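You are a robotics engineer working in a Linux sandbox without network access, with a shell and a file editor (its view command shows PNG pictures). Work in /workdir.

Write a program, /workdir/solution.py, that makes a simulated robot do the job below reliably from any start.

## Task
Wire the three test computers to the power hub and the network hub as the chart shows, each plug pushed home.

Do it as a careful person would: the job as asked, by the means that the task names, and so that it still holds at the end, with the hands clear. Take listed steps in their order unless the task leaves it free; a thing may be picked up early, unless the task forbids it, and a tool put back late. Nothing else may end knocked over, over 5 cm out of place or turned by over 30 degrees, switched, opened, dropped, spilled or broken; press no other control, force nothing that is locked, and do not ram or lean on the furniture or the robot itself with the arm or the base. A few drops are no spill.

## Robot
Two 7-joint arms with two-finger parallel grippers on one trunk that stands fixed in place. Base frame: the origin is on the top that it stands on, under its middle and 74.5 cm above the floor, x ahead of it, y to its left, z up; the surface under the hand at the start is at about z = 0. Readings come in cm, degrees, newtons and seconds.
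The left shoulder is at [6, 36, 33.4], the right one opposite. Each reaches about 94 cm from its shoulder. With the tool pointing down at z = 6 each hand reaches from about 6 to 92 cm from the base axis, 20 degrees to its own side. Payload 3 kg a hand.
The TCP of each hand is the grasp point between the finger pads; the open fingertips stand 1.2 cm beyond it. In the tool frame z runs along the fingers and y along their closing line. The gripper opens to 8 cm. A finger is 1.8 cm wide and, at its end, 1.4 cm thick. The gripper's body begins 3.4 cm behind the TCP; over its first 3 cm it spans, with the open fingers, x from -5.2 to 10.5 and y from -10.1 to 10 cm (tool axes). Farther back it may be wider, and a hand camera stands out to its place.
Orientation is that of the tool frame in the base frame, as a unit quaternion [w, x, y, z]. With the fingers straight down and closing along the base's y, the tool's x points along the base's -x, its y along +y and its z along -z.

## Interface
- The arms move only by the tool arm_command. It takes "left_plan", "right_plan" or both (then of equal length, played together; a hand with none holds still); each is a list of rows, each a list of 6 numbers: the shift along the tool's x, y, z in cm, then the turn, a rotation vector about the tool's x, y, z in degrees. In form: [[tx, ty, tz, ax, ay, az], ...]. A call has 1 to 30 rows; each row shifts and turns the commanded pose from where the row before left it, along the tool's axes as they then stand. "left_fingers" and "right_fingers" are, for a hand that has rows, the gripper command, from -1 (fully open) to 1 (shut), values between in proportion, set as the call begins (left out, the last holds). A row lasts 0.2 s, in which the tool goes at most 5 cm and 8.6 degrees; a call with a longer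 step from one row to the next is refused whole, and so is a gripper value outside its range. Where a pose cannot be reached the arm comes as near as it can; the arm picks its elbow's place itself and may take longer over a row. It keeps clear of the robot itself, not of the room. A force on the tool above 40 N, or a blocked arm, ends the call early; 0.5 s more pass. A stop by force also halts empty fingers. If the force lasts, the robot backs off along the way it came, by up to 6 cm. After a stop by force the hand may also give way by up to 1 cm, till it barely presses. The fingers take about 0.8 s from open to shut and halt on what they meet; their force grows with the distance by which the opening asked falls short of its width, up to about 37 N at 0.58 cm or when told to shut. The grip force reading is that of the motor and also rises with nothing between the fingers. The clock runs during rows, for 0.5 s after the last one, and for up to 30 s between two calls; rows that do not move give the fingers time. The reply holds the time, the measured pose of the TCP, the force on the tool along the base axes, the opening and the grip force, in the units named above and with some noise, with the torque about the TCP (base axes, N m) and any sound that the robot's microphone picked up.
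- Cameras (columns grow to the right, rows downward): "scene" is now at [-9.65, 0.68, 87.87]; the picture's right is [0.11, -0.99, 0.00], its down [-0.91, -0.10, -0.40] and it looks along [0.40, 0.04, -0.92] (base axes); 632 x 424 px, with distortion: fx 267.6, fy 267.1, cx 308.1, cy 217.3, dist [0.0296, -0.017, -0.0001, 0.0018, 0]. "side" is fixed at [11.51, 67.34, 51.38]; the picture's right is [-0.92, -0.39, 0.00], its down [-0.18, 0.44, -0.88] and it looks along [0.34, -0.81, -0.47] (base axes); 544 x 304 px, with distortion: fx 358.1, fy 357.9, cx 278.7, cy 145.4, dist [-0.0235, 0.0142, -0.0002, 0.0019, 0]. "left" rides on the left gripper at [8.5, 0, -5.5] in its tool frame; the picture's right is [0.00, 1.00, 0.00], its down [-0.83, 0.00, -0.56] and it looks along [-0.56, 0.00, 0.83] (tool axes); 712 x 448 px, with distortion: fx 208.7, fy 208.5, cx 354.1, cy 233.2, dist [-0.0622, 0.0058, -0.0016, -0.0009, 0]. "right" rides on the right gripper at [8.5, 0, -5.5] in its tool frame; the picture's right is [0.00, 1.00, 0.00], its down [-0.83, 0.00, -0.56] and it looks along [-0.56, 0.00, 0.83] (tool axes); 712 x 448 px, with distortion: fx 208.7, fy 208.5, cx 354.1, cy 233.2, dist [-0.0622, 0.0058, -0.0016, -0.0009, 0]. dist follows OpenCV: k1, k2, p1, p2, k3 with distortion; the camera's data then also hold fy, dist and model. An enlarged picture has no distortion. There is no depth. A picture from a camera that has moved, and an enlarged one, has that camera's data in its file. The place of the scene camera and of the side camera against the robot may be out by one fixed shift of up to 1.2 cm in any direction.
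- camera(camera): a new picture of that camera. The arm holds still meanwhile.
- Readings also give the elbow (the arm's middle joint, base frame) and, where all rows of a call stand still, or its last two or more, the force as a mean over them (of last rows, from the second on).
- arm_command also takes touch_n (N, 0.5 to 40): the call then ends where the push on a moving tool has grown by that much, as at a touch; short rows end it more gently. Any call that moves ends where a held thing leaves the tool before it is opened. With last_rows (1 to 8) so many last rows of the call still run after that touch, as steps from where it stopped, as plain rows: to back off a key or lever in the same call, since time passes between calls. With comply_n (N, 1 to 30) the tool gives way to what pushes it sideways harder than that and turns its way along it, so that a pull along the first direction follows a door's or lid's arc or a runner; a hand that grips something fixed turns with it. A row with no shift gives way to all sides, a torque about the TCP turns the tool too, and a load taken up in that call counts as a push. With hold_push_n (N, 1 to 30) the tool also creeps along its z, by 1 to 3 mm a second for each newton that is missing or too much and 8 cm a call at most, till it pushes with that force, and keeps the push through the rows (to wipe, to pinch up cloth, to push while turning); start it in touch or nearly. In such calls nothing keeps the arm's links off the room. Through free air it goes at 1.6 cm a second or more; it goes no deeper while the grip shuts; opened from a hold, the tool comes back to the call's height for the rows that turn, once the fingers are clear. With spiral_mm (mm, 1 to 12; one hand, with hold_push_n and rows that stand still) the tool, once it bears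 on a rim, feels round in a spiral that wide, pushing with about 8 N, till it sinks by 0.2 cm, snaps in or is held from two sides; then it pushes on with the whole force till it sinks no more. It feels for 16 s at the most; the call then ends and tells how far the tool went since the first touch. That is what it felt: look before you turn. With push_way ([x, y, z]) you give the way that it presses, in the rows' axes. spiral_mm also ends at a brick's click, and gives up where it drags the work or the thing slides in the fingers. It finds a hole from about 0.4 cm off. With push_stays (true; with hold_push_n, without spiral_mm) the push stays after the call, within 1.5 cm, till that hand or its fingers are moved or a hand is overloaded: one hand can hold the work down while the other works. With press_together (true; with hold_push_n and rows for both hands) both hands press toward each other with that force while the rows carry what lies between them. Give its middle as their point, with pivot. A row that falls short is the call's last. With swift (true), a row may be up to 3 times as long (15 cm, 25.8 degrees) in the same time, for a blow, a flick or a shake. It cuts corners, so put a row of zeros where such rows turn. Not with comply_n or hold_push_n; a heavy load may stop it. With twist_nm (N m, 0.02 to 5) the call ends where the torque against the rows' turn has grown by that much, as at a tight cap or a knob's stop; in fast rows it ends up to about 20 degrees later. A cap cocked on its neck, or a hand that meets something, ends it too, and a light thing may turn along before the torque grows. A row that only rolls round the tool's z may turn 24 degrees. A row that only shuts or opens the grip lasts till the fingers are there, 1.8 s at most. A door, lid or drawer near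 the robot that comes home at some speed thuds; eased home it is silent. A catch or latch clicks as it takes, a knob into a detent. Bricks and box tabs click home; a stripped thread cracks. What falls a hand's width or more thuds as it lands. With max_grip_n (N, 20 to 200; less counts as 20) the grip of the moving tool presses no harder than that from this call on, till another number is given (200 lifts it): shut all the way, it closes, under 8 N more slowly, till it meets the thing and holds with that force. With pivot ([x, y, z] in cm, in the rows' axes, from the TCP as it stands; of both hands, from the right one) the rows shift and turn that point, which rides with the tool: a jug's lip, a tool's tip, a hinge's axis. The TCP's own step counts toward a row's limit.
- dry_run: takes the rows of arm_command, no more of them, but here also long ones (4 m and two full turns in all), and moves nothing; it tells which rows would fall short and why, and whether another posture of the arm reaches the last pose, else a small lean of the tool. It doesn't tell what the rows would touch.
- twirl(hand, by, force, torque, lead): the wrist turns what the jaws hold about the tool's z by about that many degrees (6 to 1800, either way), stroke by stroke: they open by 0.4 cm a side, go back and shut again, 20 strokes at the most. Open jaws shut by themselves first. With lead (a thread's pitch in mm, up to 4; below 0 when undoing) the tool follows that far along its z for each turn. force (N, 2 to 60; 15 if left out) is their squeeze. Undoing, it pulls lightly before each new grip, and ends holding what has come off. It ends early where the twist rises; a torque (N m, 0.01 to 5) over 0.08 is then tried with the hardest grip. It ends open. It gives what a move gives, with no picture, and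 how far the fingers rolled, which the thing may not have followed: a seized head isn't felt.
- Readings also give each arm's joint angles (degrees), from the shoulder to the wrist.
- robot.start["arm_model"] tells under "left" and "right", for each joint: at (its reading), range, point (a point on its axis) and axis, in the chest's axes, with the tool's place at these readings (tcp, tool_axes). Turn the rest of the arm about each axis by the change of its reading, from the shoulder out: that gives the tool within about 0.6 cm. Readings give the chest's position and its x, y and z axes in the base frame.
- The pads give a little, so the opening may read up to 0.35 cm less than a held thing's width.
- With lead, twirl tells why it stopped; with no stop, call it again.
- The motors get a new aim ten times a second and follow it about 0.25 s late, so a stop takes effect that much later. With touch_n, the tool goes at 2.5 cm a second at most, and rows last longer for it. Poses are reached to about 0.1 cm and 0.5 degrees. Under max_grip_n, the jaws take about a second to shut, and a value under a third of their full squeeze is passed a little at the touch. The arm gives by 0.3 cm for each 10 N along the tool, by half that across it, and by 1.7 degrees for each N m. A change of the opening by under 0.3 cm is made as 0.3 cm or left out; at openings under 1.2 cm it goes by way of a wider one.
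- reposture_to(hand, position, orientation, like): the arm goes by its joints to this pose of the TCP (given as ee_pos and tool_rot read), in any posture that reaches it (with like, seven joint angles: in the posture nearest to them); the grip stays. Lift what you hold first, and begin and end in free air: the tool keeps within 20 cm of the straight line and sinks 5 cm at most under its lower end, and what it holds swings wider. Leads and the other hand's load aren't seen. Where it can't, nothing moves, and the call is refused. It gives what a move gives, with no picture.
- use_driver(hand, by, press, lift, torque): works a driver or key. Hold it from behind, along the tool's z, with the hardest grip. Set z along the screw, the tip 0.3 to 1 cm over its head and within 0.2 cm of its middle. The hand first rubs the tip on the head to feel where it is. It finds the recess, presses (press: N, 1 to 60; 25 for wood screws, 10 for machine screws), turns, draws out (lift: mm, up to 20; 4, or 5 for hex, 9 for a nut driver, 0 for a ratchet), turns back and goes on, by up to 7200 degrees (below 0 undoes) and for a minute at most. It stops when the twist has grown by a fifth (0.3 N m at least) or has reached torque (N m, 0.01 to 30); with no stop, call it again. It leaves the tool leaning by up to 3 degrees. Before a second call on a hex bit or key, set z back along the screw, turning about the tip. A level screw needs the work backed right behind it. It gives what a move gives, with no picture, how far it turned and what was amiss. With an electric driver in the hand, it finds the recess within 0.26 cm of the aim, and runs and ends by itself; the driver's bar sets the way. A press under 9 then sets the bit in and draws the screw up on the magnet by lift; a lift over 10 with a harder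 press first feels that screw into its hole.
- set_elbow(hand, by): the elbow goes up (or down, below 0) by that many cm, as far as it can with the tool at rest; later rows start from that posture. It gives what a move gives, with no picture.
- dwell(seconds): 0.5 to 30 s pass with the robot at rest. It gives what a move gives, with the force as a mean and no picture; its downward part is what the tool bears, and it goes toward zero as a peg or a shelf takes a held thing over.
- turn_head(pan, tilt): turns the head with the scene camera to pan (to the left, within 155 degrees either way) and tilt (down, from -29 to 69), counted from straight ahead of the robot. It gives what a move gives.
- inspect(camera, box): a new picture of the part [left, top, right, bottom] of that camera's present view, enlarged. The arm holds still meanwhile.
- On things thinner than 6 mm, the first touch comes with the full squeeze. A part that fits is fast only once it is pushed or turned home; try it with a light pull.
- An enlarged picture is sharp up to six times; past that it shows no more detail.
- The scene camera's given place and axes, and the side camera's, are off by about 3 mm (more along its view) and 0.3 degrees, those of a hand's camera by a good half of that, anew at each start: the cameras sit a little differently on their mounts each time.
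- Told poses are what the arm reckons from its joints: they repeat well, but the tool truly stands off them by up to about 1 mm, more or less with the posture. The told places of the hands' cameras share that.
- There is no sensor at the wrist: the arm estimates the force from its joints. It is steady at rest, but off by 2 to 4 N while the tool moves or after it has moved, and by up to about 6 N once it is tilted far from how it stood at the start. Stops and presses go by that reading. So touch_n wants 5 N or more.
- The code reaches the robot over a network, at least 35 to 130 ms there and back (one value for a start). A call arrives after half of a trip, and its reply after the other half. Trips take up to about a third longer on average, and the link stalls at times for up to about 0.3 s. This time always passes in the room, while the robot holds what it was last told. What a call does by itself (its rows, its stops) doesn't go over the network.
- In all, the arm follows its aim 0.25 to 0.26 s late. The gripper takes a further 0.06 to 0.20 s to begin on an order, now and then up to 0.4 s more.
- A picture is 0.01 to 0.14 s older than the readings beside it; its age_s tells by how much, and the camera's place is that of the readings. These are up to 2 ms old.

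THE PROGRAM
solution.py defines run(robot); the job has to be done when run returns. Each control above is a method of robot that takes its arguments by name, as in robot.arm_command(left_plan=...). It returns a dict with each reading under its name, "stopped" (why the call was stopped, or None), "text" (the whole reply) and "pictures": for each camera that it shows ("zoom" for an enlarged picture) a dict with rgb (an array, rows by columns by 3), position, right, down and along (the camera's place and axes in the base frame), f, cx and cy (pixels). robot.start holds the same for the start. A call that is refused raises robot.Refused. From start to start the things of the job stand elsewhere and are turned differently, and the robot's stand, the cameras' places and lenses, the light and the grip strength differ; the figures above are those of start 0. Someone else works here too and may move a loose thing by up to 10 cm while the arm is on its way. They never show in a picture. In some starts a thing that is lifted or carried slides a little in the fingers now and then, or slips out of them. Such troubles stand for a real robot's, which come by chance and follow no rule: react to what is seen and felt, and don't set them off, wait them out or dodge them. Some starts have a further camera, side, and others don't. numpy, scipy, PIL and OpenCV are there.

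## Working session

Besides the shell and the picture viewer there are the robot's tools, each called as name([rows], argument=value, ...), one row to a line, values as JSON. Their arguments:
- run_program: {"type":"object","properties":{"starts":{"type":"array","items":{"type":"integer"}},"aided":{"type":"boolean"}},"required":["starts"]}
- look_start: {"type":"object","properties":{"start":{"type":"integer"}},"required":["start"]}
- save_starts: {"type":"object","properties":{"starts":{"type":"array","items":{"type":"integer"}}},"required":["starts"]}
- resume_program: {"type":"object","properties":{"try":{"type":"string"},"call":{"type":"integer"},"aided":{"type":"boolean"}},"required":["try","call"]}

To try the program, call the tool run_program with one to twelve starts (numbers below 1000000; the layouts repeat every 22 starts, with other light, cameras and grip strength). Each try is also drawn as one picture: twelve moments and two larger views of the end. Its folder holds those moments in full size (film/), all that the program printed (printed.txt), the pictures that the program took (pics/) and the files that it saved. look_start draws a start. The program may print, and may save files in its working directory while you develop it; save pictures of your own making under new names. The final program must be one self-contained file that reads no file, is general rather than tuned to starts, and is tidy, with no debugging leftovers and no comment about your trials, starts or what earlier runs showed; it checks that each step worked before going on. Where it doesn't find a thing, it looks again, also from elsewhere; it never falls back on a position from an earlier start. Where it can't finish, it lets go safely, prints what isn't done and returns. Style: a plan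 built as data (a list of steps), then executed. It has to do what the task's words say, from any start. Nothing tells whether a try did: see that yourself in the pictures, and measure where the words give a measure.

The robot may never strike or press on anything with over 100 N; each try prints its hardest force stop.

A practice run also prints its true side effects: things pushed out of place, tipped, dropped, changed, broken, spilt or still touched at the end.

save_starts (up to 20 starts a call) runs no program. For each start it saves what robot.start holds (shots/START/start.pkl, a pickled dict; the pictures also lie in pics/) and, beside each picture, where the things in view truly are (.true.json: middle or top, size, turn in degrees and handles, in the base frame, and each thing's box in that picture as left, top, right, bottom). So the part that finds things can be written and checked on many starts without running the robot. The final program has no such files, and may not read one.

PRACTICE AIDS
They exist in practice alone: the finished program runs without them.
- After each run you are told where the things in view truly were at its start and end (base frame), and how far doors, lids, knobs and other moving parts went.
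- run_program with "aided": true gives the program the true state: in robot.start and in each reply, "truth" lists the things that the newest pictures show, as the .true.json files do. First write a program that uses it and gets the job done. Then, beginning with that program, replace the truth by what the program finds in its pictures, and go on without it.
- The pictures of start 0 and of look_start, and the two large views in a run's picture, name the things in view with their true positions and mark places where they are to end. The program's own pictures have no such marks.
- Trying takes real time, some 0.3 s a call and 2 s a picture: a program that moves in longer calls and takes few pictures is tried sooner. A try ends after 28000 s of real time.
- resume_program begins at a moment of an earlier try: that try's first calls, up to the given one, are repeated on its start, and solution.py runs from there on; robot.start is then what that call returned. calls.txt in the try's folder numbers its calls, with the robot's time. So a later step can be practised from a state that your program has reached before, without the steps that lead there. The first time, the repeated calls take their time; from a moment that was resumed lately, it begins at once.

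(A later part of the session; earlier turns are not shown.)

```bash
cd /workdir; ls; ls dev dev/parts; wc -l dev/parts/*.py; cat dev/build.sh
```

```text
__pycache__
dev
log.txt
pics
runs
shots
solution.py
start0
tmp
dev:
b.py
base.py
build.sh
ed.py
exp1.py
exp2.py
exp3.py
exp4.py
exp5.py
exp6.py
exp7.py
exphead.py
g.py
h.py
h2.py
h3.py
harness.py
k2.py
kin.py
log.txt
m.py
parts
q.py
s.py
t.py
u.py
v1.py
z.py

dev/parts:
10_geom.py
20_fingers.py
30_rig.py
35_chart.py
40_leads.py
45_arm.py
50_grasp.py
55_grip.py
70_hand.py
80_job.py
  196 dev/parts/10_geom.py
   25 dev/parts/20_fingers.py
   71 dev/parts/30_rig.py
  104 dev/parts/35_chart.py
  269 dev/parts/40_leads.py
   67 dev/parts/45_arm.py
  231 dev/parts/50_grasp.py
   78 dev/parts/55_grip.py
  117 dev/parts/70_hand.py
  473 dev/parts/80_job.py
 1631 total
#!/bin/bash
cd /workdir; if [ "$1" = final ]; then cat dev/parts/*.py > solution.py; else cat dev/parts/*.py dev/harness.py $@ > solution.py; fi; python -m py_compile solution.py && wc -l solution.py
```

```bash
cd /workdir; cat dev/parts/80_job.py
```

```text
# ------------------------------------------------------------------ the order of the wires

End = namedtuple("End", "plug socket trouble")
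PAD_GIVE = 0.07


def side_of(wire, socket):
    """1 for the left socket of a wire, -1 for the right one."""
    return np.sign(2 * socket.y - sum(end.y for end in wire.sockets))


def match_ends(rig, wire, lead):
    """The plugs of a loose lead with their sockets, and the trouble of moving each one first, least first.

    The first move should open the fold of the lead a little, and not cross the other end.
    """
    across = {plug: in_rig(rig, at_height(plug.xy, 0.0))[1] for plug in lead}
    if wire.colour == "black":
        pairs = zip(sorted(lead, key=lambda plug: -plug.width), sorted(wire.sockets, key=lambda socket: socket.kind))
    else:
        pairs = zip(sorted(lead, key=across.get), sorted(wire.sockets, key=lambda socket: socket.y))
    ends = []
    for plug, socket in pairs:
        gap = (socket.y - across[plug.partner]) * side_of(wire, socket)
        ends.append(End(plug, socket, 0.4 * max(3 - gap, 0) + 0.05 * max(gap - 10, 0) + 0.15 * max(gap - 24, 0)))
    return sorted(ends, key=lambda end: end.trouble)


def hanging_course(rig, wire):
    """Roughly where a wire will lie once both its plugs are in."""
    a, b = (socket.y for socket in wire.sockets)
    depth = np.sqrt(2 * (CABLE_LENGTH / np.pi) ** 2 - ((a - b) / 2) ** 2)
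    angle = np.linspace(0, np.pi, 40)
    local = np.stack([-BODY - RELIEF - depth * np.sin(angle), (a + b) / 2 + (a - b) / 2 * np.cos(angle), 0 * angle], 1)
    return on_rig(rig, local)[:, :2]


def in_the_way(course, lead):
    """How much a cable along a course would hinder taking the plugs of a lead."""
    return sum(smoothstep(np.linalg.norm(course - plug.xy, axis=1).min(), 3.6, 2.0) for plug in lead)


def hooking(rig, wire, ends):
    """How much a wire would be dragged aside by plugs that lie in its loop and belong outside it."""
    low, high = sorted(socket.y for socket in wire.sockets)
    inside = [end for end in ends if low - 1 < in_rig(rig, at_height(end.plug.xy, 0.0))[1] < high + 1]
    return sum((max(low - end.socket.y, end.socket.y - high, 0.0) / 8) ** 2 for end in inside)


def middle_of(lead):
    return (lead[0].xy + lead[1].xy) / 2


def order_wires(rig, wires, leads):
    """The wires in the order that leaves the fewest plugs under cables, each with where its lead lies."""
    ends = {(wire, lead): match_ends(rig, wire, lead) for wire in wires for lead in leads if wire.colour == lead[0].colour}
    before = {}
    for (wire, lead), (other, later) in itertools.permutations(ends, 2):
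        lying = np.concatenate([plug.cable[:33] for plug in later] + [[plug.xy for plug in later]])
        before[(wire, lead), (other, later)] = (in_the_way(hanging_course(rig, wire), later) + 1.5 * in_the_way(lying, lead)
                                                + hooking(rig, wire, ends[other, later]))

    def trouble(order):
        order = [item for item in order if item[1]]
        return sum(map(before.get, itertools.combinations(order, 2))) + sum(ends[item][0].trouble for item in order)

    shares = []
    for colour in sorted({wire.colour for wire in wires}):
        own = [wire for wire in wires if wire.colour == colour]
        found = ([lead for lead in leads if lead[0].colour == colour] + [None] * len(own))[:len(own)]
        shares.append([list(zip(own, share)) for share in itertools.permutations(found)])
    best = min((order for share in itertools.product(*shares) for order in itertools.permutations(sum(share, []))),
               key=trouble)
    return [(wire, lead and middle_of(lead)) for wire, lead in sorted(best, key=lambda item: item[1] is not None)]


# ------------------------------------------------------------------ the job

class Job:
    """The state of the work, and the steps that advance it; each step tells whether it worked.

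    One hand works at a time while the other is parked. Each suits the side of the bench away from its shoulder.
    """

    VIEWPOINTS = ((-14.0, -1.0), (-9.0, 9.0), (-9.0, -9.0), (-17.0, 5.0))

    def __init__(self, robot):
        self.robot, self.sounds = robot, []
        self.hands = [Hand(robot, name, self.sounds) for name in ("right", "left")]
        self.hand = self.wires = self.doubted = None
        self.seated, self.failures, self.droops, self.tippings = {}, [], dict.fromkeys(SOCKETS.values(), 0.0), 0

    @property
    def rig(self):
        return self.hand.rig

    @property
    def room(self):
        return Room(self.hand, self.seated)

    def over_rig(self, x, y, z, pitch=0.0):
        return Pose(at_height(on_rig(self.rig, [x, y, 0.0]), z), self.rig[3], pitch)

    def lookout(self, hand, viewpoint=0):
        """The pose from which a hand sees the whole bench in front of the rig."""
        x, y = self.VIEWPOINTS[viewpoint % len(self.VIEWPOINTS)]
        eye = at_height(on_rig(hand.rig, [x, y, 0.0]), 45.0)
        eye[1] = np.clip(eye[1], hand.arm.shoulder[1] - 54, hand.arm.shoulder[1] + 54)
        return camera_pose(eye, hand.rig[3], -25.0)

    def come_up(self, viewpoint=0):
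        hand = self.hand
        low = [pose for pose in retreat(self.rig, hand.aim) if pose.place[2] > hand.aim.place[2]]
        hand.move(*low, self.lookout(hand, viewpoint), rest=2)
        if abs(hand.joints[2]) > 12:
            hand.swing_to(self.lookout(hand, viewpoint))

    def use(self, hand):
        """Parks the working hand if it is the other one, and brings this one over the bench."""
        if hand is not self.hand:
            if self.hand:
                self.come_up()
                self.hand.park()
            self.hand = hand
            hand.swing_to(self.lookout(hand))

    # -------------------------------------------------------------- getting ready

    def find_rig(self):
        rig = spot_rig(View(self.robot.start["pictures"]["scene"]))
        for hand in self.hands:
            hand.park()
        for pan in (0.0, -30.0, 30.0):
            if rig is None:
                self.robot.turn_head(pan=pan, tilt=60.0)
                rig = spot_rig(View(self.robot.camera(camera="scene")["pictures"]["scene"]))
        for hand in self.hands:
            hand.rig = rig
        return rig is not None

    def measure_sockets(self):
        """Lets each hand measure the sockets for itself; one that can't takes no part in the work."""
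        self.hands = [hand for hand in self.hands if self.calibrate(hand)]
        if self.hands:
            self.use(self.hands[-1])
        return bool(self.hands)

    def face_sockets(self, y, back, zoom, **fingers):
        """A picture of the sockets round a place in their row, or None where the arm doesn't get to."""
        for pitch in (0.0, -10.0, -20.0):
            pose = self.over_rig(-back - 0.08 * pitch, y, 10.0, pitch)
            if self.hand.arm.may_reach(pose) and self.room.passes(pose, *retreat(self.rig, pose)):
                self.hand.move(pose, rest=2, **fingers)
                return self.hand.look(on_rig(self.rig, [0.0, y, 0.5]), zoom)
        return None

    def calibrate(self, hand):
        """Calibrates a hand's camera on its open fingers, then fits the rig to the rims of the sockets."""
        self.use(hand)
        middle = [socket for socket in SOCKETS.values() if abs(socket.y) < 11]
        for y, back in ((0.0, 3.0), (2.0, 4.5), (-3.0, 2.0), (4.0, 3.0)):
            view = self.face_sockets(y, back, 2.2, opening=8.0)
            shift = view and camera_shift(view, hand.opening)
            if shift is not None:
                hand.shift = shift
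                view.eye = view.tcp + view.tool @ (CAMERA_PLACE + shift)
                rig, share = fit_rims([view], search_rims(view, self.rig, middle), middle, [1, 1, 1, 2])
                if share > 0.5:
                    views = [view, self.face_sockets(17.0, back, 3.0), self.face_sockets(-17.0, back, 3.0)]
                    rig, share = fit_rims(list(filter(None, views)), rig, list(SOCKETS.values()), [1, 1, 1, 2])
                if share > 0.5:
                    hand.rig = rig
                    return True
        return False

    def read_wiring(self):
        for hand, (x, y, z) in itertools.product(self.hands[::-1], ((3, 0, 36), (0, 3, 33), (5, -3, 40), (-4, 0, 36))):
            pose = self.over_rig(x, y, z)
            if hand.arm.may_reach(pose):
                self.use(hand)
                hand.move(self.over_rig(-3.0, y, z), pose, rest=1)
                self.wires = read_chart(hand.look(on_rig(self.rig, [14.0, 0.0, 5.0]), 2.2), self.rig)
                if self.wires:
                    return True
        return False

    # -------------------------------------------------------------- looking

    def survey(self, viewpoint=0):
        """The map of the whole bench in front of the rig."""
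        self.come_up(viewpoint)
        views = [self.hand.look(at_height(on_rig(self.rig, [-17.0, side, 0.0]), 0.0), 2.45) for side in (14.0, -14.0)]
        return Bench(views, self.rig, on_rig(self.rig, [-18.0, 0.0, 0.0]), (22.0, 42.0))

    def loose_leads(self, bench, colour):
        wires = [wire for wire in self.wires if wire.colour == colour and not self.joined(wire)]
        anchors = [socket for wire in wires for socket in wire.sockets if socket in self.seated]
        return find_leads(bench, colour, len(wires), anchors, self.seated) if wires else []

    def joined(self, wire):
        return all(socket in self.seated for socket in wire.sockets)

    def close_pose(self, hand, plug):
        """The pose from which a hand best sees a plug from above, or None."""
        room, middle = Room(hand, self.seated, [self.lookout(hand)]), at_height(plug.xy - 1.5 * heading(plug.yaw)[:2], 21.0)
        away = unit(at_height(middle - hand.arm.shoulder, 0.0))
        options = sorted(itertools.product((0, 3, -3, 6, -6), (-25, -35, -12, 0), (0, 30, -30)),
                         key=lambda option: 0.3 * abs(option[0]) + 0.03 * abs(option[1] + 25) + 0.01 * abs(option[2]))
        poses = (camera_pose(middle + ahead * away, hand.rig[3] + yaw, pitch) for ahead, pitch, yaw in options)
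        return next((pose for pose in poses if room.admits(pose, 8.0) and room.passes(pose)), None)

    def look_closely(self, pose, plug):
        """The map round a plug from above, and the plug on it; None for a plug that has gone."""
        middle = at_height(plug.xy - 1.5 * heading(plug.yaw)[:2], 0.0)
        self.hand.move(pose, rest=1)
        bench = Bench([self.hand.look(middle, 2.4)], self.rig, middle, (12.0, 14.0), 0.05)
        return bench, refine_plug(bench, plug)

    # -------------------------------------------------------------- one wire

    def loose_ends(self, wire, leads, near):
        """The plugs that could go in next, each with its socket."""
        empty = [socket for socket in wire.sockets if socket not in self.seated]
        if len(empty) == 1:
            return [End(a, empty[0], 0.0) for a, b in leads if b.socket in wire.sockets]
        free = sorted((lead for lead in leads if not lead[1].socket),
                      key=lambda lead: 0 if near is None else np.linalg.norm(middle_of(lead) - near))
        return match_ends(self.rig, wire, free[0]) if free else []

    def choose_end(self, bench, ends):
        """Picks the end and the hand that suit best and looks closely; returns the end, its plug and the grasp."""
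        options = []
        for end, hand in itertools.product(ends, self.hands):
            cramped = max(52 - np.linalg.norm(end.plug.xy - hand.arm.shoulder[:2]), 0.0)
            options.append((end.trouble + 0.03 * cramped + 0.4 * (hand is not self.hand), end, hand))
        ranked = []
        for trouble, end, hand in sorted(options, key=lambda option: option[0]):
            pose = all(trouble < total for total, *_ in ranked) and self.close_pose(hand, end.plug)
            room = pose and Room(hand, self.seated, [self.lookout(hand), pose])
            grasp = room and choose_grasp(bench, room, end.plug, end.socket, self.failures, self.droops[end.socket])
            if grasp:
                ranked.append((trouble + grasp.cost, end, hand, pose))
        for _, end, hand, pose in sorted(ranked, key=lambda option: option[0]):
            self.use(hand)
            close, plug = self.look_closely(pose, end.plug)
            grasp = plug and choose_grasp(close, self.room, plug, end.socket, self.failures, self.droops[end.socket])
            if grasp:
                return end, plug, grasp
            self.come_up()
        return None

    def connect(self, wire, near):
        """Plugs in both ends of a wire, moving a plug to a better place first where it lies badly."""
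        misses = 0
        for _ in range(10):
            self.check_after_pop()
            if self.joined(wire) or misses > len(self.VIEWPOINTS):
                break
            bench = self.survey(misses)
            choice = self.choose_end(bench, self.loose_ends(wire, self.loose_leads(bench, wire.colour), near))
            if not choice:
                misses += 1
                continue
            end, plug, grasp = choice
            near = plug.partner.xy
            if self.pick_up(plug, grasp):
                self.deliver(bench, wire, end, grasp)
        return self.joined(wire)

    def deliver(self, bench, wire, end, grasp):
        """Takes the held plug to the socket that it fits, or else lays it down where it can be taken better."""
        hand = self.hand
        width, lift = hand.opening + PAD_GIVE, hand.tcp[2] - grasp.pose.place[2] + grasp.lift
        empty = [socket for socket in sorted(wire.sockets, key=lambda socket: socket != end.socket) if socket not in self.seated]
        fits = [socket for socket in empty if abs(width - SHAPES[socket.kind].width) < 0.09]
        on_its_side = grasp.behind < TAIL and any(abs(width - SHAPES[socket.kind].height) < 0.09 for socket in wire.sockets
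                                                  if socket.kind != "round")
        if grasp.leave:
            hand.move(grasp.leave, stride=0.6, touch_n=9.0)
        if fits and grasp.direct and self.push_in(fits[0], planned_grip(fits[0].kind, grasp.pose.pitch, grasp.behind, lift)):
            self.seated[fits[0]] = wire.colour
            return
        self.failures += [] if grasp.direct and fits else [end.plug.xy]
        rest = choose_rest(bench, self.room, end.plug, grasp, side_of(wire, end.socket), self.failures) or grasp.pose
        if not (on_its_side and self.tip_over(rest)):
            self.put_down(rest, 4.0 if grasp.behind > TAIL + 0.3 else TRAVEL_Z)

    def pick_up(self, plug, grasp):
        """Takes hold as planned, and tells whether something of the right thickness is in the fingers."""
        hand, pose, thin = self.hand, grasp.pose, grasp.behind > TAIL
        hand.move(pose.at(TRAVEL_Z + 1), opening=grasp.opening, rest=1)
        spot = at_height(pose.place, 0.5)
        if self.doubted is None or np.linalg.norm(plug.xy - self.doubted) > 0.5:
            if not still_there(Bench([hand.look(spot, 3.0)], self.rig, spot, (6.0, 6.0), 0.05), plug, grasp):
                self.doubted = plug.xy
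                return False
        if grasp.entry:
            hand.move(grasp.entry.at(TRAVEL_Z), opening=0.0, rest=3)
            if hand.move(grasp.entry, stride=0.5, touch_n=9.0):
                hand.move(pose.moved(SWEEP_LIFT * UP), stride=0.4, touch_n=9.0)
            hand.set_fingers(grasp.opening)
        else:
            hand.move(pose.moved(3.8 * UP), stride=1.0)
        if not hand.stopped:
            hand.move(pose, stride=0.3, touch_n=9.0)
        if np.linalg.norm(hand.tcp - pose.place) < 0.45:
            hand.set_fingers(0.0)
            widest = 0.7 if thin else SHAPES["flat" if plug.colour == "black" else "patch"].width
            if (0.12 if thin else 0.7) < hand.opening < widest + 0.04:
                return True
            hand.set_fingers(grasp.opening)
        self.failures.append(pose.place[:2])
        hand.rise_to(TRAVEL_Z, stride=1.0)
        return False

    def carry(self, pose, z=TRAVEL_Z):
        """Takes what the hand holds over the other cables to above a pose; tells whether it still holds it."""
        hand, width = self.hand, self.hand.opening
        hand.rise_to(z, stride=1.5)
        hand.move(pose.at(hand.aim.place[2]), stride=1.5, rest=1)
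        return hand.opening > 0.6 * width

    def put_down(self, pose, z):
        hand = self.hand
        if hand.opening > 0.15 and self.carry(pose, z):
            hand.move(pose.moved(0.1 * UP), stride=0.5, touch_n=9.0)
        hand.set_fingers(hand.opening + 1.2)
        hand.rise_to(TRAVEL_Z, stride=2.0)

    def tip_over(self, rest):
        """Rolls a plug that lay on its side and lets it settle, one way or the other by turns."""
        hand, above = self.hand, rest.at(8.5)
        self.tippings += 1
        for roll in np.array([55.0, -55.0]) * (-1) ** self.tippings:
            rolled = above._replace(roll=roll)
            away = rolled.moved(-5.0 * rolled.axes[:, 2])
            if self.room.clears(rolled, 3.0) and self.room.passes(above, rolled, away, above.at(14.0)):
                if self.carry(above, above.place[2]):
                    hand.move(rolled, rest=1)
                hand.set_fingers(3.0)
                hand.move(away, above.at(14.0), stride=2.0)
                return True
        return False

    def look_at_grip(self, socket, grip):
        """Lowers the held plug in front of its socket and measures on the way how it sits in the fingers."""
        hand, low, views = self.hand, pushing_pose(self.rig, socket, grip, -LOOK_GAP), []
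        for pose in (low.at(max(TRAVEL_Z, low.place[2] + 1.2)), low):
            if np.linalg.norm(pose.place - hand.aim.place) > 0.3:
                hand.move(pose, stride=0.5, rest=1, touch_n=12.0)
            views.append(hand.look(hand.tcp + 0.7 * hand.axes[:, 2], 4.0))
        return measure_grip(views, socket.kind, grip)

    def push_in(self, socket, grip):
        """Pushes the held plug home and lets go. A miss is felt round in a spiral, a jam is eased by tilting."""
        hand, shape, forward, planned = self.hand, SHAPES[socket.kind], heading(self.rig[3]), grip

        def snapped():
            return self.sounds[heard:][-1:] == ["snap"]

        if not self.carry(pushing_pose(self.rig, socket, grip, -LOOK_GAP)):
            return False
        for attempt, tilt in enumerate((0.0, 0.0, 5.0, -5.0)):
            grip = self.look_at_grip(socket, grip)
            if not attempt:
                self.droops[socket] = 0.6 * (grip[2] - planned[2])
            before, home = (pushing_pose(self.rig, socket, grip, depth, tilt) for depth in (-0.7, shape.tip))
            if not (self.room.clears(home, shape.width) and self.room.passes(before, home, *retreat(self.rig, home))):
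                return False
            heard = len(self.sounds)
            hand.move(before, stride=0.5, rest=2)
            hand.move(before, rest=1)
            hand.move(home.moved(0.9 * forward), stride=0.2, touch_n=24.0, loaded=True)
            if not snapped():
                hand.shift_by(-0.1 * forward, loaded=True)
                hand.command([STILL] * 2, hold_push_n=25.0, spiral_mm=5.0, push_way=list(map(float, hand.axes.T @ forward)))
                hand.take_measured()
            if snapped():
                self.let_go(shape)
                return True
            hand.shift_by(((before.place - hand.tcp) @ forward - 0.7) * forward, stride=0.4)
            if abs(hand.opening + PAD_GIVE - shape.width) > 0.2:
                break
        return False

    def let_go(self, shape):
        """Eases the push on a plug in its socket, opens just enough and rises."""
        hand, forward = self.hand, heading(self.rig[3])
        hand.shift_by(((hand.tcp - hand.aim.place) @ forward) * forward, loaded=True)
        hand.set_fingers(shape.width + 0.45)
        hand.shift_by(4.0 * UP - 0.2 * forward, stride=1.0)

    # -------------------------------------------------------------- checking

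    def press_home(self, socket):
        """Takes the plug in a socket and presses it home; a socket found empty is noted as such."""
        shape, forward = SHAPES[socket.kind], heading(self.rig[3])
        for hand, pitch in itertools.product(sorted(self.hands, key=lambda hand: hand is not self.hand), (4, 12, -4, -10)):
            pose = pushing_pose(hand.rig, socket, planned_grip(socket.kind, pitch, 0.5), shape.tip)
            if Room(hand, self.seated, [self.lookout(hand)]).passes(pose.at(TRAVEL_Z + 2), pose):
                self.use(hand)
                hand.rise_to(TRAVEL_Z + 2)
                hand.move(pose.at(TRAVEL_Z + 2), opening=shape.width + 0.5, rest=2)
                if hand.move(pose, stride=0.3, touch_n=9.0):
                    hand.set_fingers(0.0)
                    if abs(hand.opening + PAD_GIVE - shape.width) < 0.15:
                        hand.shift_by(2.0 * forward, stride=0.2, touch_n=22.0, loaded=True)
                    else:
                        del self.seated[socket]
                return self.let_go(shape)

    def check_after_pop(self):
        if "pop" in self.sounds:
            self.check_seats()

    def check_seats(self):
        """Looks at the plugs that were put in and presses home the doubtful ones, or all if a loose one isn't seen."""
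        pops, sound = self.sounds.count("pop"), set()
        self.sounds.clear()
        for y in (18.2, 8.0, 0.0, -8.0, -18.2):
            sockets = [socket for socket in self.seated if abs(socket.y - y) < 4]
            for hand in sorted(self.hands, key=lambda hand: hand is not self.hand) if sockets else ():
                self.use(hand)
                hand.rise_to(TRAVEL_Z + 2)
                view = self.face_sockets(y, 3.0, 4.0, opening=8.0)
                if view:
                    sound |= {socket for socket in sockets if sits_home(view, self.rig, socket)}
                    break
        doubtful = [socket for socket in self.seated if socket not in sound]
        for socket in sorted(self.seated if len(doubtful) < pops else doubtful, key=lambda socket: socket.y):
            self.press_home(socket)

    # -------------------------------------------------------------- the end

    def plan_wiring(self):
        self.check_seats()
        if all(map(self.joined, self.wires)):
            return []
        bench = self.survey()
        leads = [lead for colour in bench.maps for lead in self.loose_leads(bench, colour) if not lead[1].socket]
        return order_wires(self.rig, [wire for wire in self.wires if not self.joined(wire)], leads)

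    def stand_clear(self):
        if self.hand:
            self.hand.set_fingers(max(self.hand.opening + 0.4, 1.9))
            self.come_up()


Step = namedtuple("Step", "what action arguments")


def run(robot):
    job = Job(robot)
    preparation = [Step("find the rig", job.find_rig, ()),
                   Step("measure the sockets", job.measure_sockets, ()),
                   Step("read the chart", job.read_wiring, ())]
    for step in preparation:
        if not step.action(*step.arguments):
            job.stand_clear()
            print(f"Nothing is wired: could not {step.what}.")
            return
    for _ in range(4):
        plan = [Step(f"join {wire.sockets[0].name} to {wire.sockets[1].name}", job.connect, (wire, near))
                for wire, near in job.plan_wiring()]
        if not plan:
            break
        for step in plan:
            step.action(*step.arguments)
    job.stand_clear()
    undone = [f"Not done: {a.name} to {b.name}." for _, (a, b) in job.wires if not {a, b} <= set(job.seated)]
    print("\n".join(undone) or "All six leads are in as the chart shows.")
```

```bash
cd /workdir; cat dev/parts/50_grasp.py
```

```text
# ------------------------------------------------------------------ where the hand fits

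FINGER, TRAVEL_Z, SWEEP_LIFT, LOOK_GAP = 1.45, 7.4, 1.22, 1.6
HEAD_POST = np.array([-10.0, 0.0])


def block(xs, ys, zs):
    return np.array(list(itertools.product(xs, ys, zs)), float)


HAND_UNDERSIDE = np.concatenate([block([-2.15, 0.0, 2.15], np.linspace(-10.3, 10.3, 21), [-3.4]),
                                 block([-2.15, 2.15], np.linspace(-10.3, 10.3, 11), [-5.5]),
                                 block([-5.4, -4.1, -2.9], [-1.9, 0.0, 1.9], [-4.4, -6.0]),
                                 block([7.5, 9.6], [-1.7, 0.0, 1.7], [-5.1]), block([11.0], [-1.7, 1.7], [-7.0])])
FINGER_OUTLINE = np.concatenate([block([-0.9, 0.9], [0.0, FINGER], [1.2, 0.3, -0.5, -1.0]),
                                 block([-1.05, 1.05], [2.7], [-2.1])])


class Room:
    """What a hand has to keep clear of, and where its arm can go next, or after it has passed through some poses."""

    def __init__(self, hand, seated, via=()):
        self.rig, self.arm, self.seats = hand.rig, hand.arm, [socket.y for socket in seated]
        self.joints, self.pose = hand.joints, hand.aim
        if via:
            self.joints, self.pose = self.arm.follow(self.joints, [self.pose, *via])[-1], via[-1]

    def top(self, points):
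        """The height to keep above: over the rig, its rail, the plugs in it, and what stands beside the work."""
        x, y, _ = np.moveaxis(in_rig(self.rig, points), -1, 0)
        top = np.where(np.abs(y) > 45, np.inf, np.where(np.abs(y) > 36, 3.6, 0.0))
        top = np.maximum(top, 2.4 * ((x > -1.0) & (np.abs(y) < RIG_HALF + 3)))
        for seat in self.seats:
            top = np.maximum(top, 5.0 * (np.abs(y - seat) < np.interp(x, [-7.0, -6.0, -3.0], [0.0, 0.7, 1.1])))
        return np.maximum(top, (BOX_TOP + 0.25) * ((x > -0.35) & (np.abs(y) < RIG_HALF + 0.4)))

    def clears(self, pose, opening):
        axes, finger = pose.axes, FINGER_OUTLINE + [0, opening / 2, 0]
        points = pose.place + np.concatenate([HAND_UNDERSIDE, finger, finger * [1, -1, 1]]) @ axes.T
        return bool((points[:, 2] > self.top(points)).all() and points[:len(HAND_UNDERSIDE), 2].min() > 1.5
                    and abs(in_rig(self.rig, pose.place - FLANGE * axes[:, 2])[1]) < 39)

    def admits(self, pose, opening):
        return self.arm.may_reach(pose) and self.clears(pose, opening)

    def passes(self, *poses):
        """Whether the arm can go through poses clear of its joints' stops, the head's post and the side wall."""
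        course = self.arm.follow(self.joints, [self.pose, *poses])
        elbows = np.array([self.arm.frames(joints)[2][3] for joints in course[::2]])
        return (self.arm.within_range(course) and in_rig(self.rig, elbows)[:, 1].min() > -37.5
                and np.linalg.norm(elbows[:, :2] - HEAD_POST, axis=1).min() > 17)


class Clutter:
    """All that lies round a plug and its half of the lead: rigid is the other plugs, soft is the cables."""

    def __init__(self, bench, plug):
        self.bench = bench
        forward = heading(plug.yaw)[:2]
        width = max(plug.width, SHAPES[plug.kind].width) + 0.45
        width += 0.9 * abs((plug.xy - bench.eye[:2]) @ heading(plug.yaw + 90)[:2]) / bench.eye[2]
        own = np.maximum(bench.stroke(plug.xy + np.outer([-1.1, 1.7], forward), width),
                         bench.stroke(np.concatenate([[plug.xy], plug.cable[:32]]), 0.9))
        tip = bench.stroke(plug.xy + np.outer([1.5, 2.1], forward), width)
        lying = np.maximum(bench.maps[plug.colour] * (1 - own), bench.others(plug.colour) * (1 - tip))
        self.rigid = np.zeros_like(own)
        for other in bench.plugs:
            if other.score > 0.55 and other.width > 0.8 and np.linalg.norm(other.xy - plug.xy) > 0.9:
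                self.rigid = np.maximum(self.rigid, self.outline(other))
        self.soft = (smoothstep(lying, 0.35, 0.7) * (1 - self.rigid)).astype(np.float32)

    def outline(self, plug):
        shape = SHAPES[plug.kind]
        front, half = BODY / 2 + shape.tip, shape.width / 2
        corners = np.array([[front, half], [front, -half], [-1.3, -half], [-1.9, 0.0], [-1.3, half]])
        corners = np.round(self.bench.pixels(plug.xy + spun(corners, np.array(plug.yaw)))).astype(np.int32)
        return cv2.fillPoly(np.zeros(self.bench.seen.shape, np.float32), [corners], 1.0)

    def area(self, image, xy, yaw, xs, ys):
        """How many square cm of a map lie in a pair of strips, one on each side of a heading."""
        across = np.linspace(*ys, max(int((ys[1] - ys[0]) / 0.15), 2))
        grid = patch_of(np.linspace(*xs, int((xs[1] - xs[0]) / 0.2)), np.concatenate([across, -across]))
        share = self.bench.at(image, np.asarray(xy)[..., None, :] + spun(grid, np.array(yaw))).mean(-1)
        return 2 * (xs[1] - xs[0]) * (ys[1] - ys[0]) * share

    def hindrance(self, xy, yaw, opening):
        """How much is in the way of fingers that come down either side of a point."""
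        inner, outer = opening / 2, opening / 2 + FINGER
        strips = ((self.rigid, 25.0, (0.0, outer + 0.15)), (self.rigid, 1.0, (outer, outer + 0.6)),
                  (self.soft, 1.8, (0.0, inner)), (self.soft, 0.7, (inner, outer + 0.1)))
        return sum(weight * self.area(image, xy, yaw, (-1.15, 1.0), ys) for image, weight, ys in strips)


# ------------------------------------------------------------------ taking a plug

Hold = namedtuple("Hold", "behind xy yaw width most_skew most_lift")
Grasp = namedtuple("Grasp", "pose opening behind backward direct cost lift entry leave")
BODY_GRIPS, PITCHES, ROLLS = (0.0, 0.7), (4, 12, 20, -4, -10, -16, -22, -30), (0, 5, 10)


def roll_lift(roll, opening):
    """How much higher rolled fingers take a plug, since the lower one has to stay off the bench."""
    return (opening / 2 + FINGER - 0.7) * abs(np.sin(np.radians(roll)))


def finger_pose(xy, yaw, pitch, roll=0.0, opening=0.0):
    """The pose with the fingertips just off the bench and their pads either side of a point."""
    lean = np.radians(pitch)
    above = 1.2 * np.cos(lean) + 0.87 * abs(np.sin(lean)) - 0.43 + roll_lift(roll, opening)
    axis = at_height(xy, 0.55 + 0.7 * abs(np.sin(np.radians(roll))))
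    return Pose(axis + turn(yaw, 0.0, roll) @ [-0.15 - 0.95 * np.tan(lean), 0.0, above], yaw, pitch, roll)


def planned_grip(kind, pitch, behind, lift=0.0):
    """A grip is where a plug's middle is ahead of the TCP and above it, and the hand's pitch against the plug."""
    ahead, _, above = [behind, 0.0, SHAPES[kind].height / 2 - lift] - finger_pose(np.zeros(2), 0.0, pitch).place
    return np.array([ahead, above, pitch])


def pushing_pose(rig, socket, grip, depth, tilt=0.0):
    """The pose that puts the tip of a held plug so deep into a socket."""
    to_tip = [grip[0] + BODY / 2 + SHAPES[socket.kind].tip, 0.0, grip[1]]
    return Pose(on_rig(rig, [depth, socket.y, 0.0]) - turn(rig[3], tilt) @ to_tip, rig[3], grip[2] + tilt)


def retreat(rig, pose):
    """The way up from the work to where the hand may turn and travel freely."""
    return pose.at(TRAVEL_Z + 2), Pose(at_height(pose.place + 2 * heading(rig[3]), 20.0), pose.yaw, -10.0)


def holds_on(plug, kind):
    """The places at which the fingers can take a plug: its body, its relief and the cable behind it."""
    forward, width = heading(plug.yaw)[:2], max(plug.width, SHAPES[kind].width)
    most_skew, most_lift = {"patch": (30.0, 0.45), "flat": (24.0, 0.33), "round": (24.0, 0.2)}[kind]
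    holds = [Hold(behind, plug.xy - behind * forward, plug.yaw, width, most_skew, most_lift) for behind in BODY_GRIPS]
    holds.append(Hold(TAIL + 0.2, plug.xy - (TAIL + 0.2) * forward, plug.yaw, 0.7, 30.0, 0.17))
    return holds + [Hold(TAIL + 0.5 * k, plug.cable[k], yaw_of(plug.cable[k - 2] - plug.cable[k + 2]), CABLE, 36.0, 0.0)
                    for k in (2, 4, 6, 9, 12, 16, 20) if k < len(plug.cable) - 2]


def choose_entry(clutter, room, xy, pose, opening):
    """Where shut fingers come down beside the cables that cross a point, to sweep them aside; None if none do."""
    if clutter.area(clutter.soft, xy, pose.yaw, (-1.4, 1.2), (0.0, opening / 2 + 0.6)) < 0.04:
        return None
    offsets = patch_of(*[np.arange(-4.5, 4.6, 0.3)] * 2)
    shifts = spun(offsets, np.array(pose.yaw))
    costs = (4 * clutter.area(clutter.soft, xy + shifts, pose.yaw, (-1.25, 1.1), (0.0, FINGER + 0.15))
             + 0.15 * np.linalg.norm(offsets, axis=1) + 0.15 * np.maximum(-offsets[:, 0], 0))
    entries = (pose.moved([*shift, SWEEP_LIFT]) for shift in shifts[np.argsort(costs)])
    return next((entry for entry in entries if room.admits(entry, 0.0)), None)


def choose_leave(clutter, room, plug, pose, opening):
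    """The low pose to which a plug is drawn back, out from under cables, before it is lifted; None if it lies open."""
    if clutter.area(clutter.soft, plug.xy, plug.yaw, (-1.4, 3.0), (0.0, 1.6)) < 0.04:
        return None
    leave = pose.moved(0.5 * UP - 3.0 * heading(plug.yaw))
    return leave if room.admits(leave, opening) else None


def choose_grasp(bench, room, plug, socket, failures, droop):
    """The best way to take a plug: by its body, ready for its socket, or else anywhere that lets it be moved.

    droop is how far its nose is expected to point down.
    """
    clutter, shape = Clutter(bench, plug), SHAPES[socket.kind]
    grips = {(behind, pitch): planned_grip(socket.kind, pitch + droop, behind)
             for behind, pitch in itertools.product(BODY_GRIPS, PITCHES)}
    ready = {key for key, grip in grips.items() if room.admits(pushing_pose(room.rig, socket, grip, shape.tip), shape.width)}
    options = []
    for hold in holds_on(plug, socket.kind):
        thin = hold.behind > TAIL
        trouble = 2.5 * sum(np.linalg.norm(hold.xy - failure) < 0.9 for failure in failures)
        trouble += 8 * thin * (1 - bench.at(bench.maps[plug.colour], hold.xy + patch_of(*[[-0.1, 0, 0.1]] * 2)).max())
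        for skew, half_turns in itertools.product(np.linspace(-1, 1, 7) * hold.most_skew, (-2, -1, 0, 1, 2)):
            yaw, backward = hold.yaw + skew + 180 * half_turns, half_turns % 2 == 1
            pitches = [pitch for pitch in PITCHES if room.arm.may_reach(finger_pose(hold.xy, yaw, pitch))]
            for play in (0.85, 0.55) if pitches else ():
                opening = hold.width / np.cos(np.radians(skew)) + 1.8 * abs(np.tan(np.radians(skew))) + play
                cost = (trouble + (skew / 24) ** 2 + 2 * (0.85 - play) + backward
                        + (1 + 2 * thin) * clutter.hindrance(hold.xy, yaw, opening))
                for pitch, roll in itertools.product(pitches, ROLLS):
                    direct, lift = (hold.behind, pitch) in ready and not backward, roll_lift(roll, opening)
                    if lift <= hold.most_lift:
                        total = (cost + 0.02 * abs(pitch + droop - 4) + 3 * lift
                                 + (0.6 * hold.behind if direct else 3.5 + 0.25 * hold.behind))
                        roll *= -np.sign(wrap(yaw - room.rig[3]))
                        options.append((total, hold, (yaw, pitch, roll, opening), backward, direct, lift))
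    barred = set()
    for cost, hold, angles, backward, direct, lift in sorted(options, key=lambda option: option[0]):
        pose, opening = finger_pose(hold.xy, *angles), angles[-1]
        sort = (hold.behind // 3, pose.yaw // 15, pose.pitch, direct)
        if sort not in barred and room.clears(pose, opening):
            entry = choose_entry(clutter, room, hold.xy, pose, opening)
            leave = choose_leave(clutter, room, plug, pose, opening)
            path = [pose.at(TRAVEL_Z + 1), entry or pose, pose, leave or pose, (leave or pose).at(TRAVEL_Z)]
            if direct:
                before, home = (pushing_pose(room.rig, socket, grips[hold.behind, pose.pitch], depth)
                                for depth in (-LOOK_GAP, 1.5))
                path += [before.at(TRAVEL_Z), before, home]
            if room.passes(*path, *retreat(room.rig, path[-1])):
                return Grasp(pose, opening, hold.behind, backward, direct, float(cost), lift, entry, leave)
            barred.add(sort)
    return None


def choose_rest(bench, room, plug, grasp, side, failures):
    """The pose at which to let go so that a plug lies free, turned toward the rig, on that side of its other end."""
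    rig, clutter = bench.rig, Clutter(bench, plug)
    here, other = (in_rig(rig, at_height(xy, 0.0))[:2] for xy in (grasp.pose.place, plug.partner.xy))
    spots = patch_of(np.arange(-20.0, -9.9, 1.0), np.arange(-30.0, 29.1, 1.0))
    xy = rig[:2] + spots @ turn(rig[3])[:2, :2].T
    gap, trail = side * (spots[:, 1] - other[1]), (-2.0 - max(grasp.behind, 3), -2.0)
    askew, options = wrap(grasp.pose.yaw + 180 * grasp.backward - rig[3]), []
    for share in (0.0, 0.3, 0.6, 1.0):
        yaw, back = rig[3] + share * askew, grasp.behind * heading(share * askew)[:2]
        stretch = np.linalg.norm(spots - back - other + [TAIL, 0.0], axis=1) + grasp.behind
        costs = (2.5 * clutter.area(clutter.rigid, xy, yaw, (-2.5, 3.5), (0.0, 3.6))
                 + 0.6 * clutter.area(clutter.soft, xy, yaw, (-2.0, 3.0), (0.0, 2.8))
                 + clutter.area(clutter.rigid + 0.3 * clutter.soft, xy, yaw, trail, (0.0, 2.2))
                 + 0.2 * np.linalg.norm(spots - back - here, axis=1) + 0.15 * np.abs(spots[:, 0] + 12)
                 + 0.02 * abs(share * askew) + 0.5 * np.maximum(4 - gap, 0) + 0.08 * np.maximum(gap - 12, 0)
                 + 2.0 * np.maximum(stretch - 27, 0)
                 + sum(3.0 * (np.linalg.norm(xy - place, axis=1) < 2.5) for place in failures))
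        options += [(cost, spot - grasp.behind * heading(yaw)[:2], grasp.pose.yaw - (1 - share) * askew)
                    for cost, spot in zip(costs, xy)]
    rests = (finger_pose(spot, yaw, grasp.pose.pitch) for _, spot, yaw in sorted(options, key=lambda option: option[0]))
    rests = itertools.islice((rest for rest in rests if room.admits(rest, 2.5)), 150)
    return next((rest for rest in rests if room.passes(rest.at(4.0), rest, *retreat(rig, rest))), None)
```

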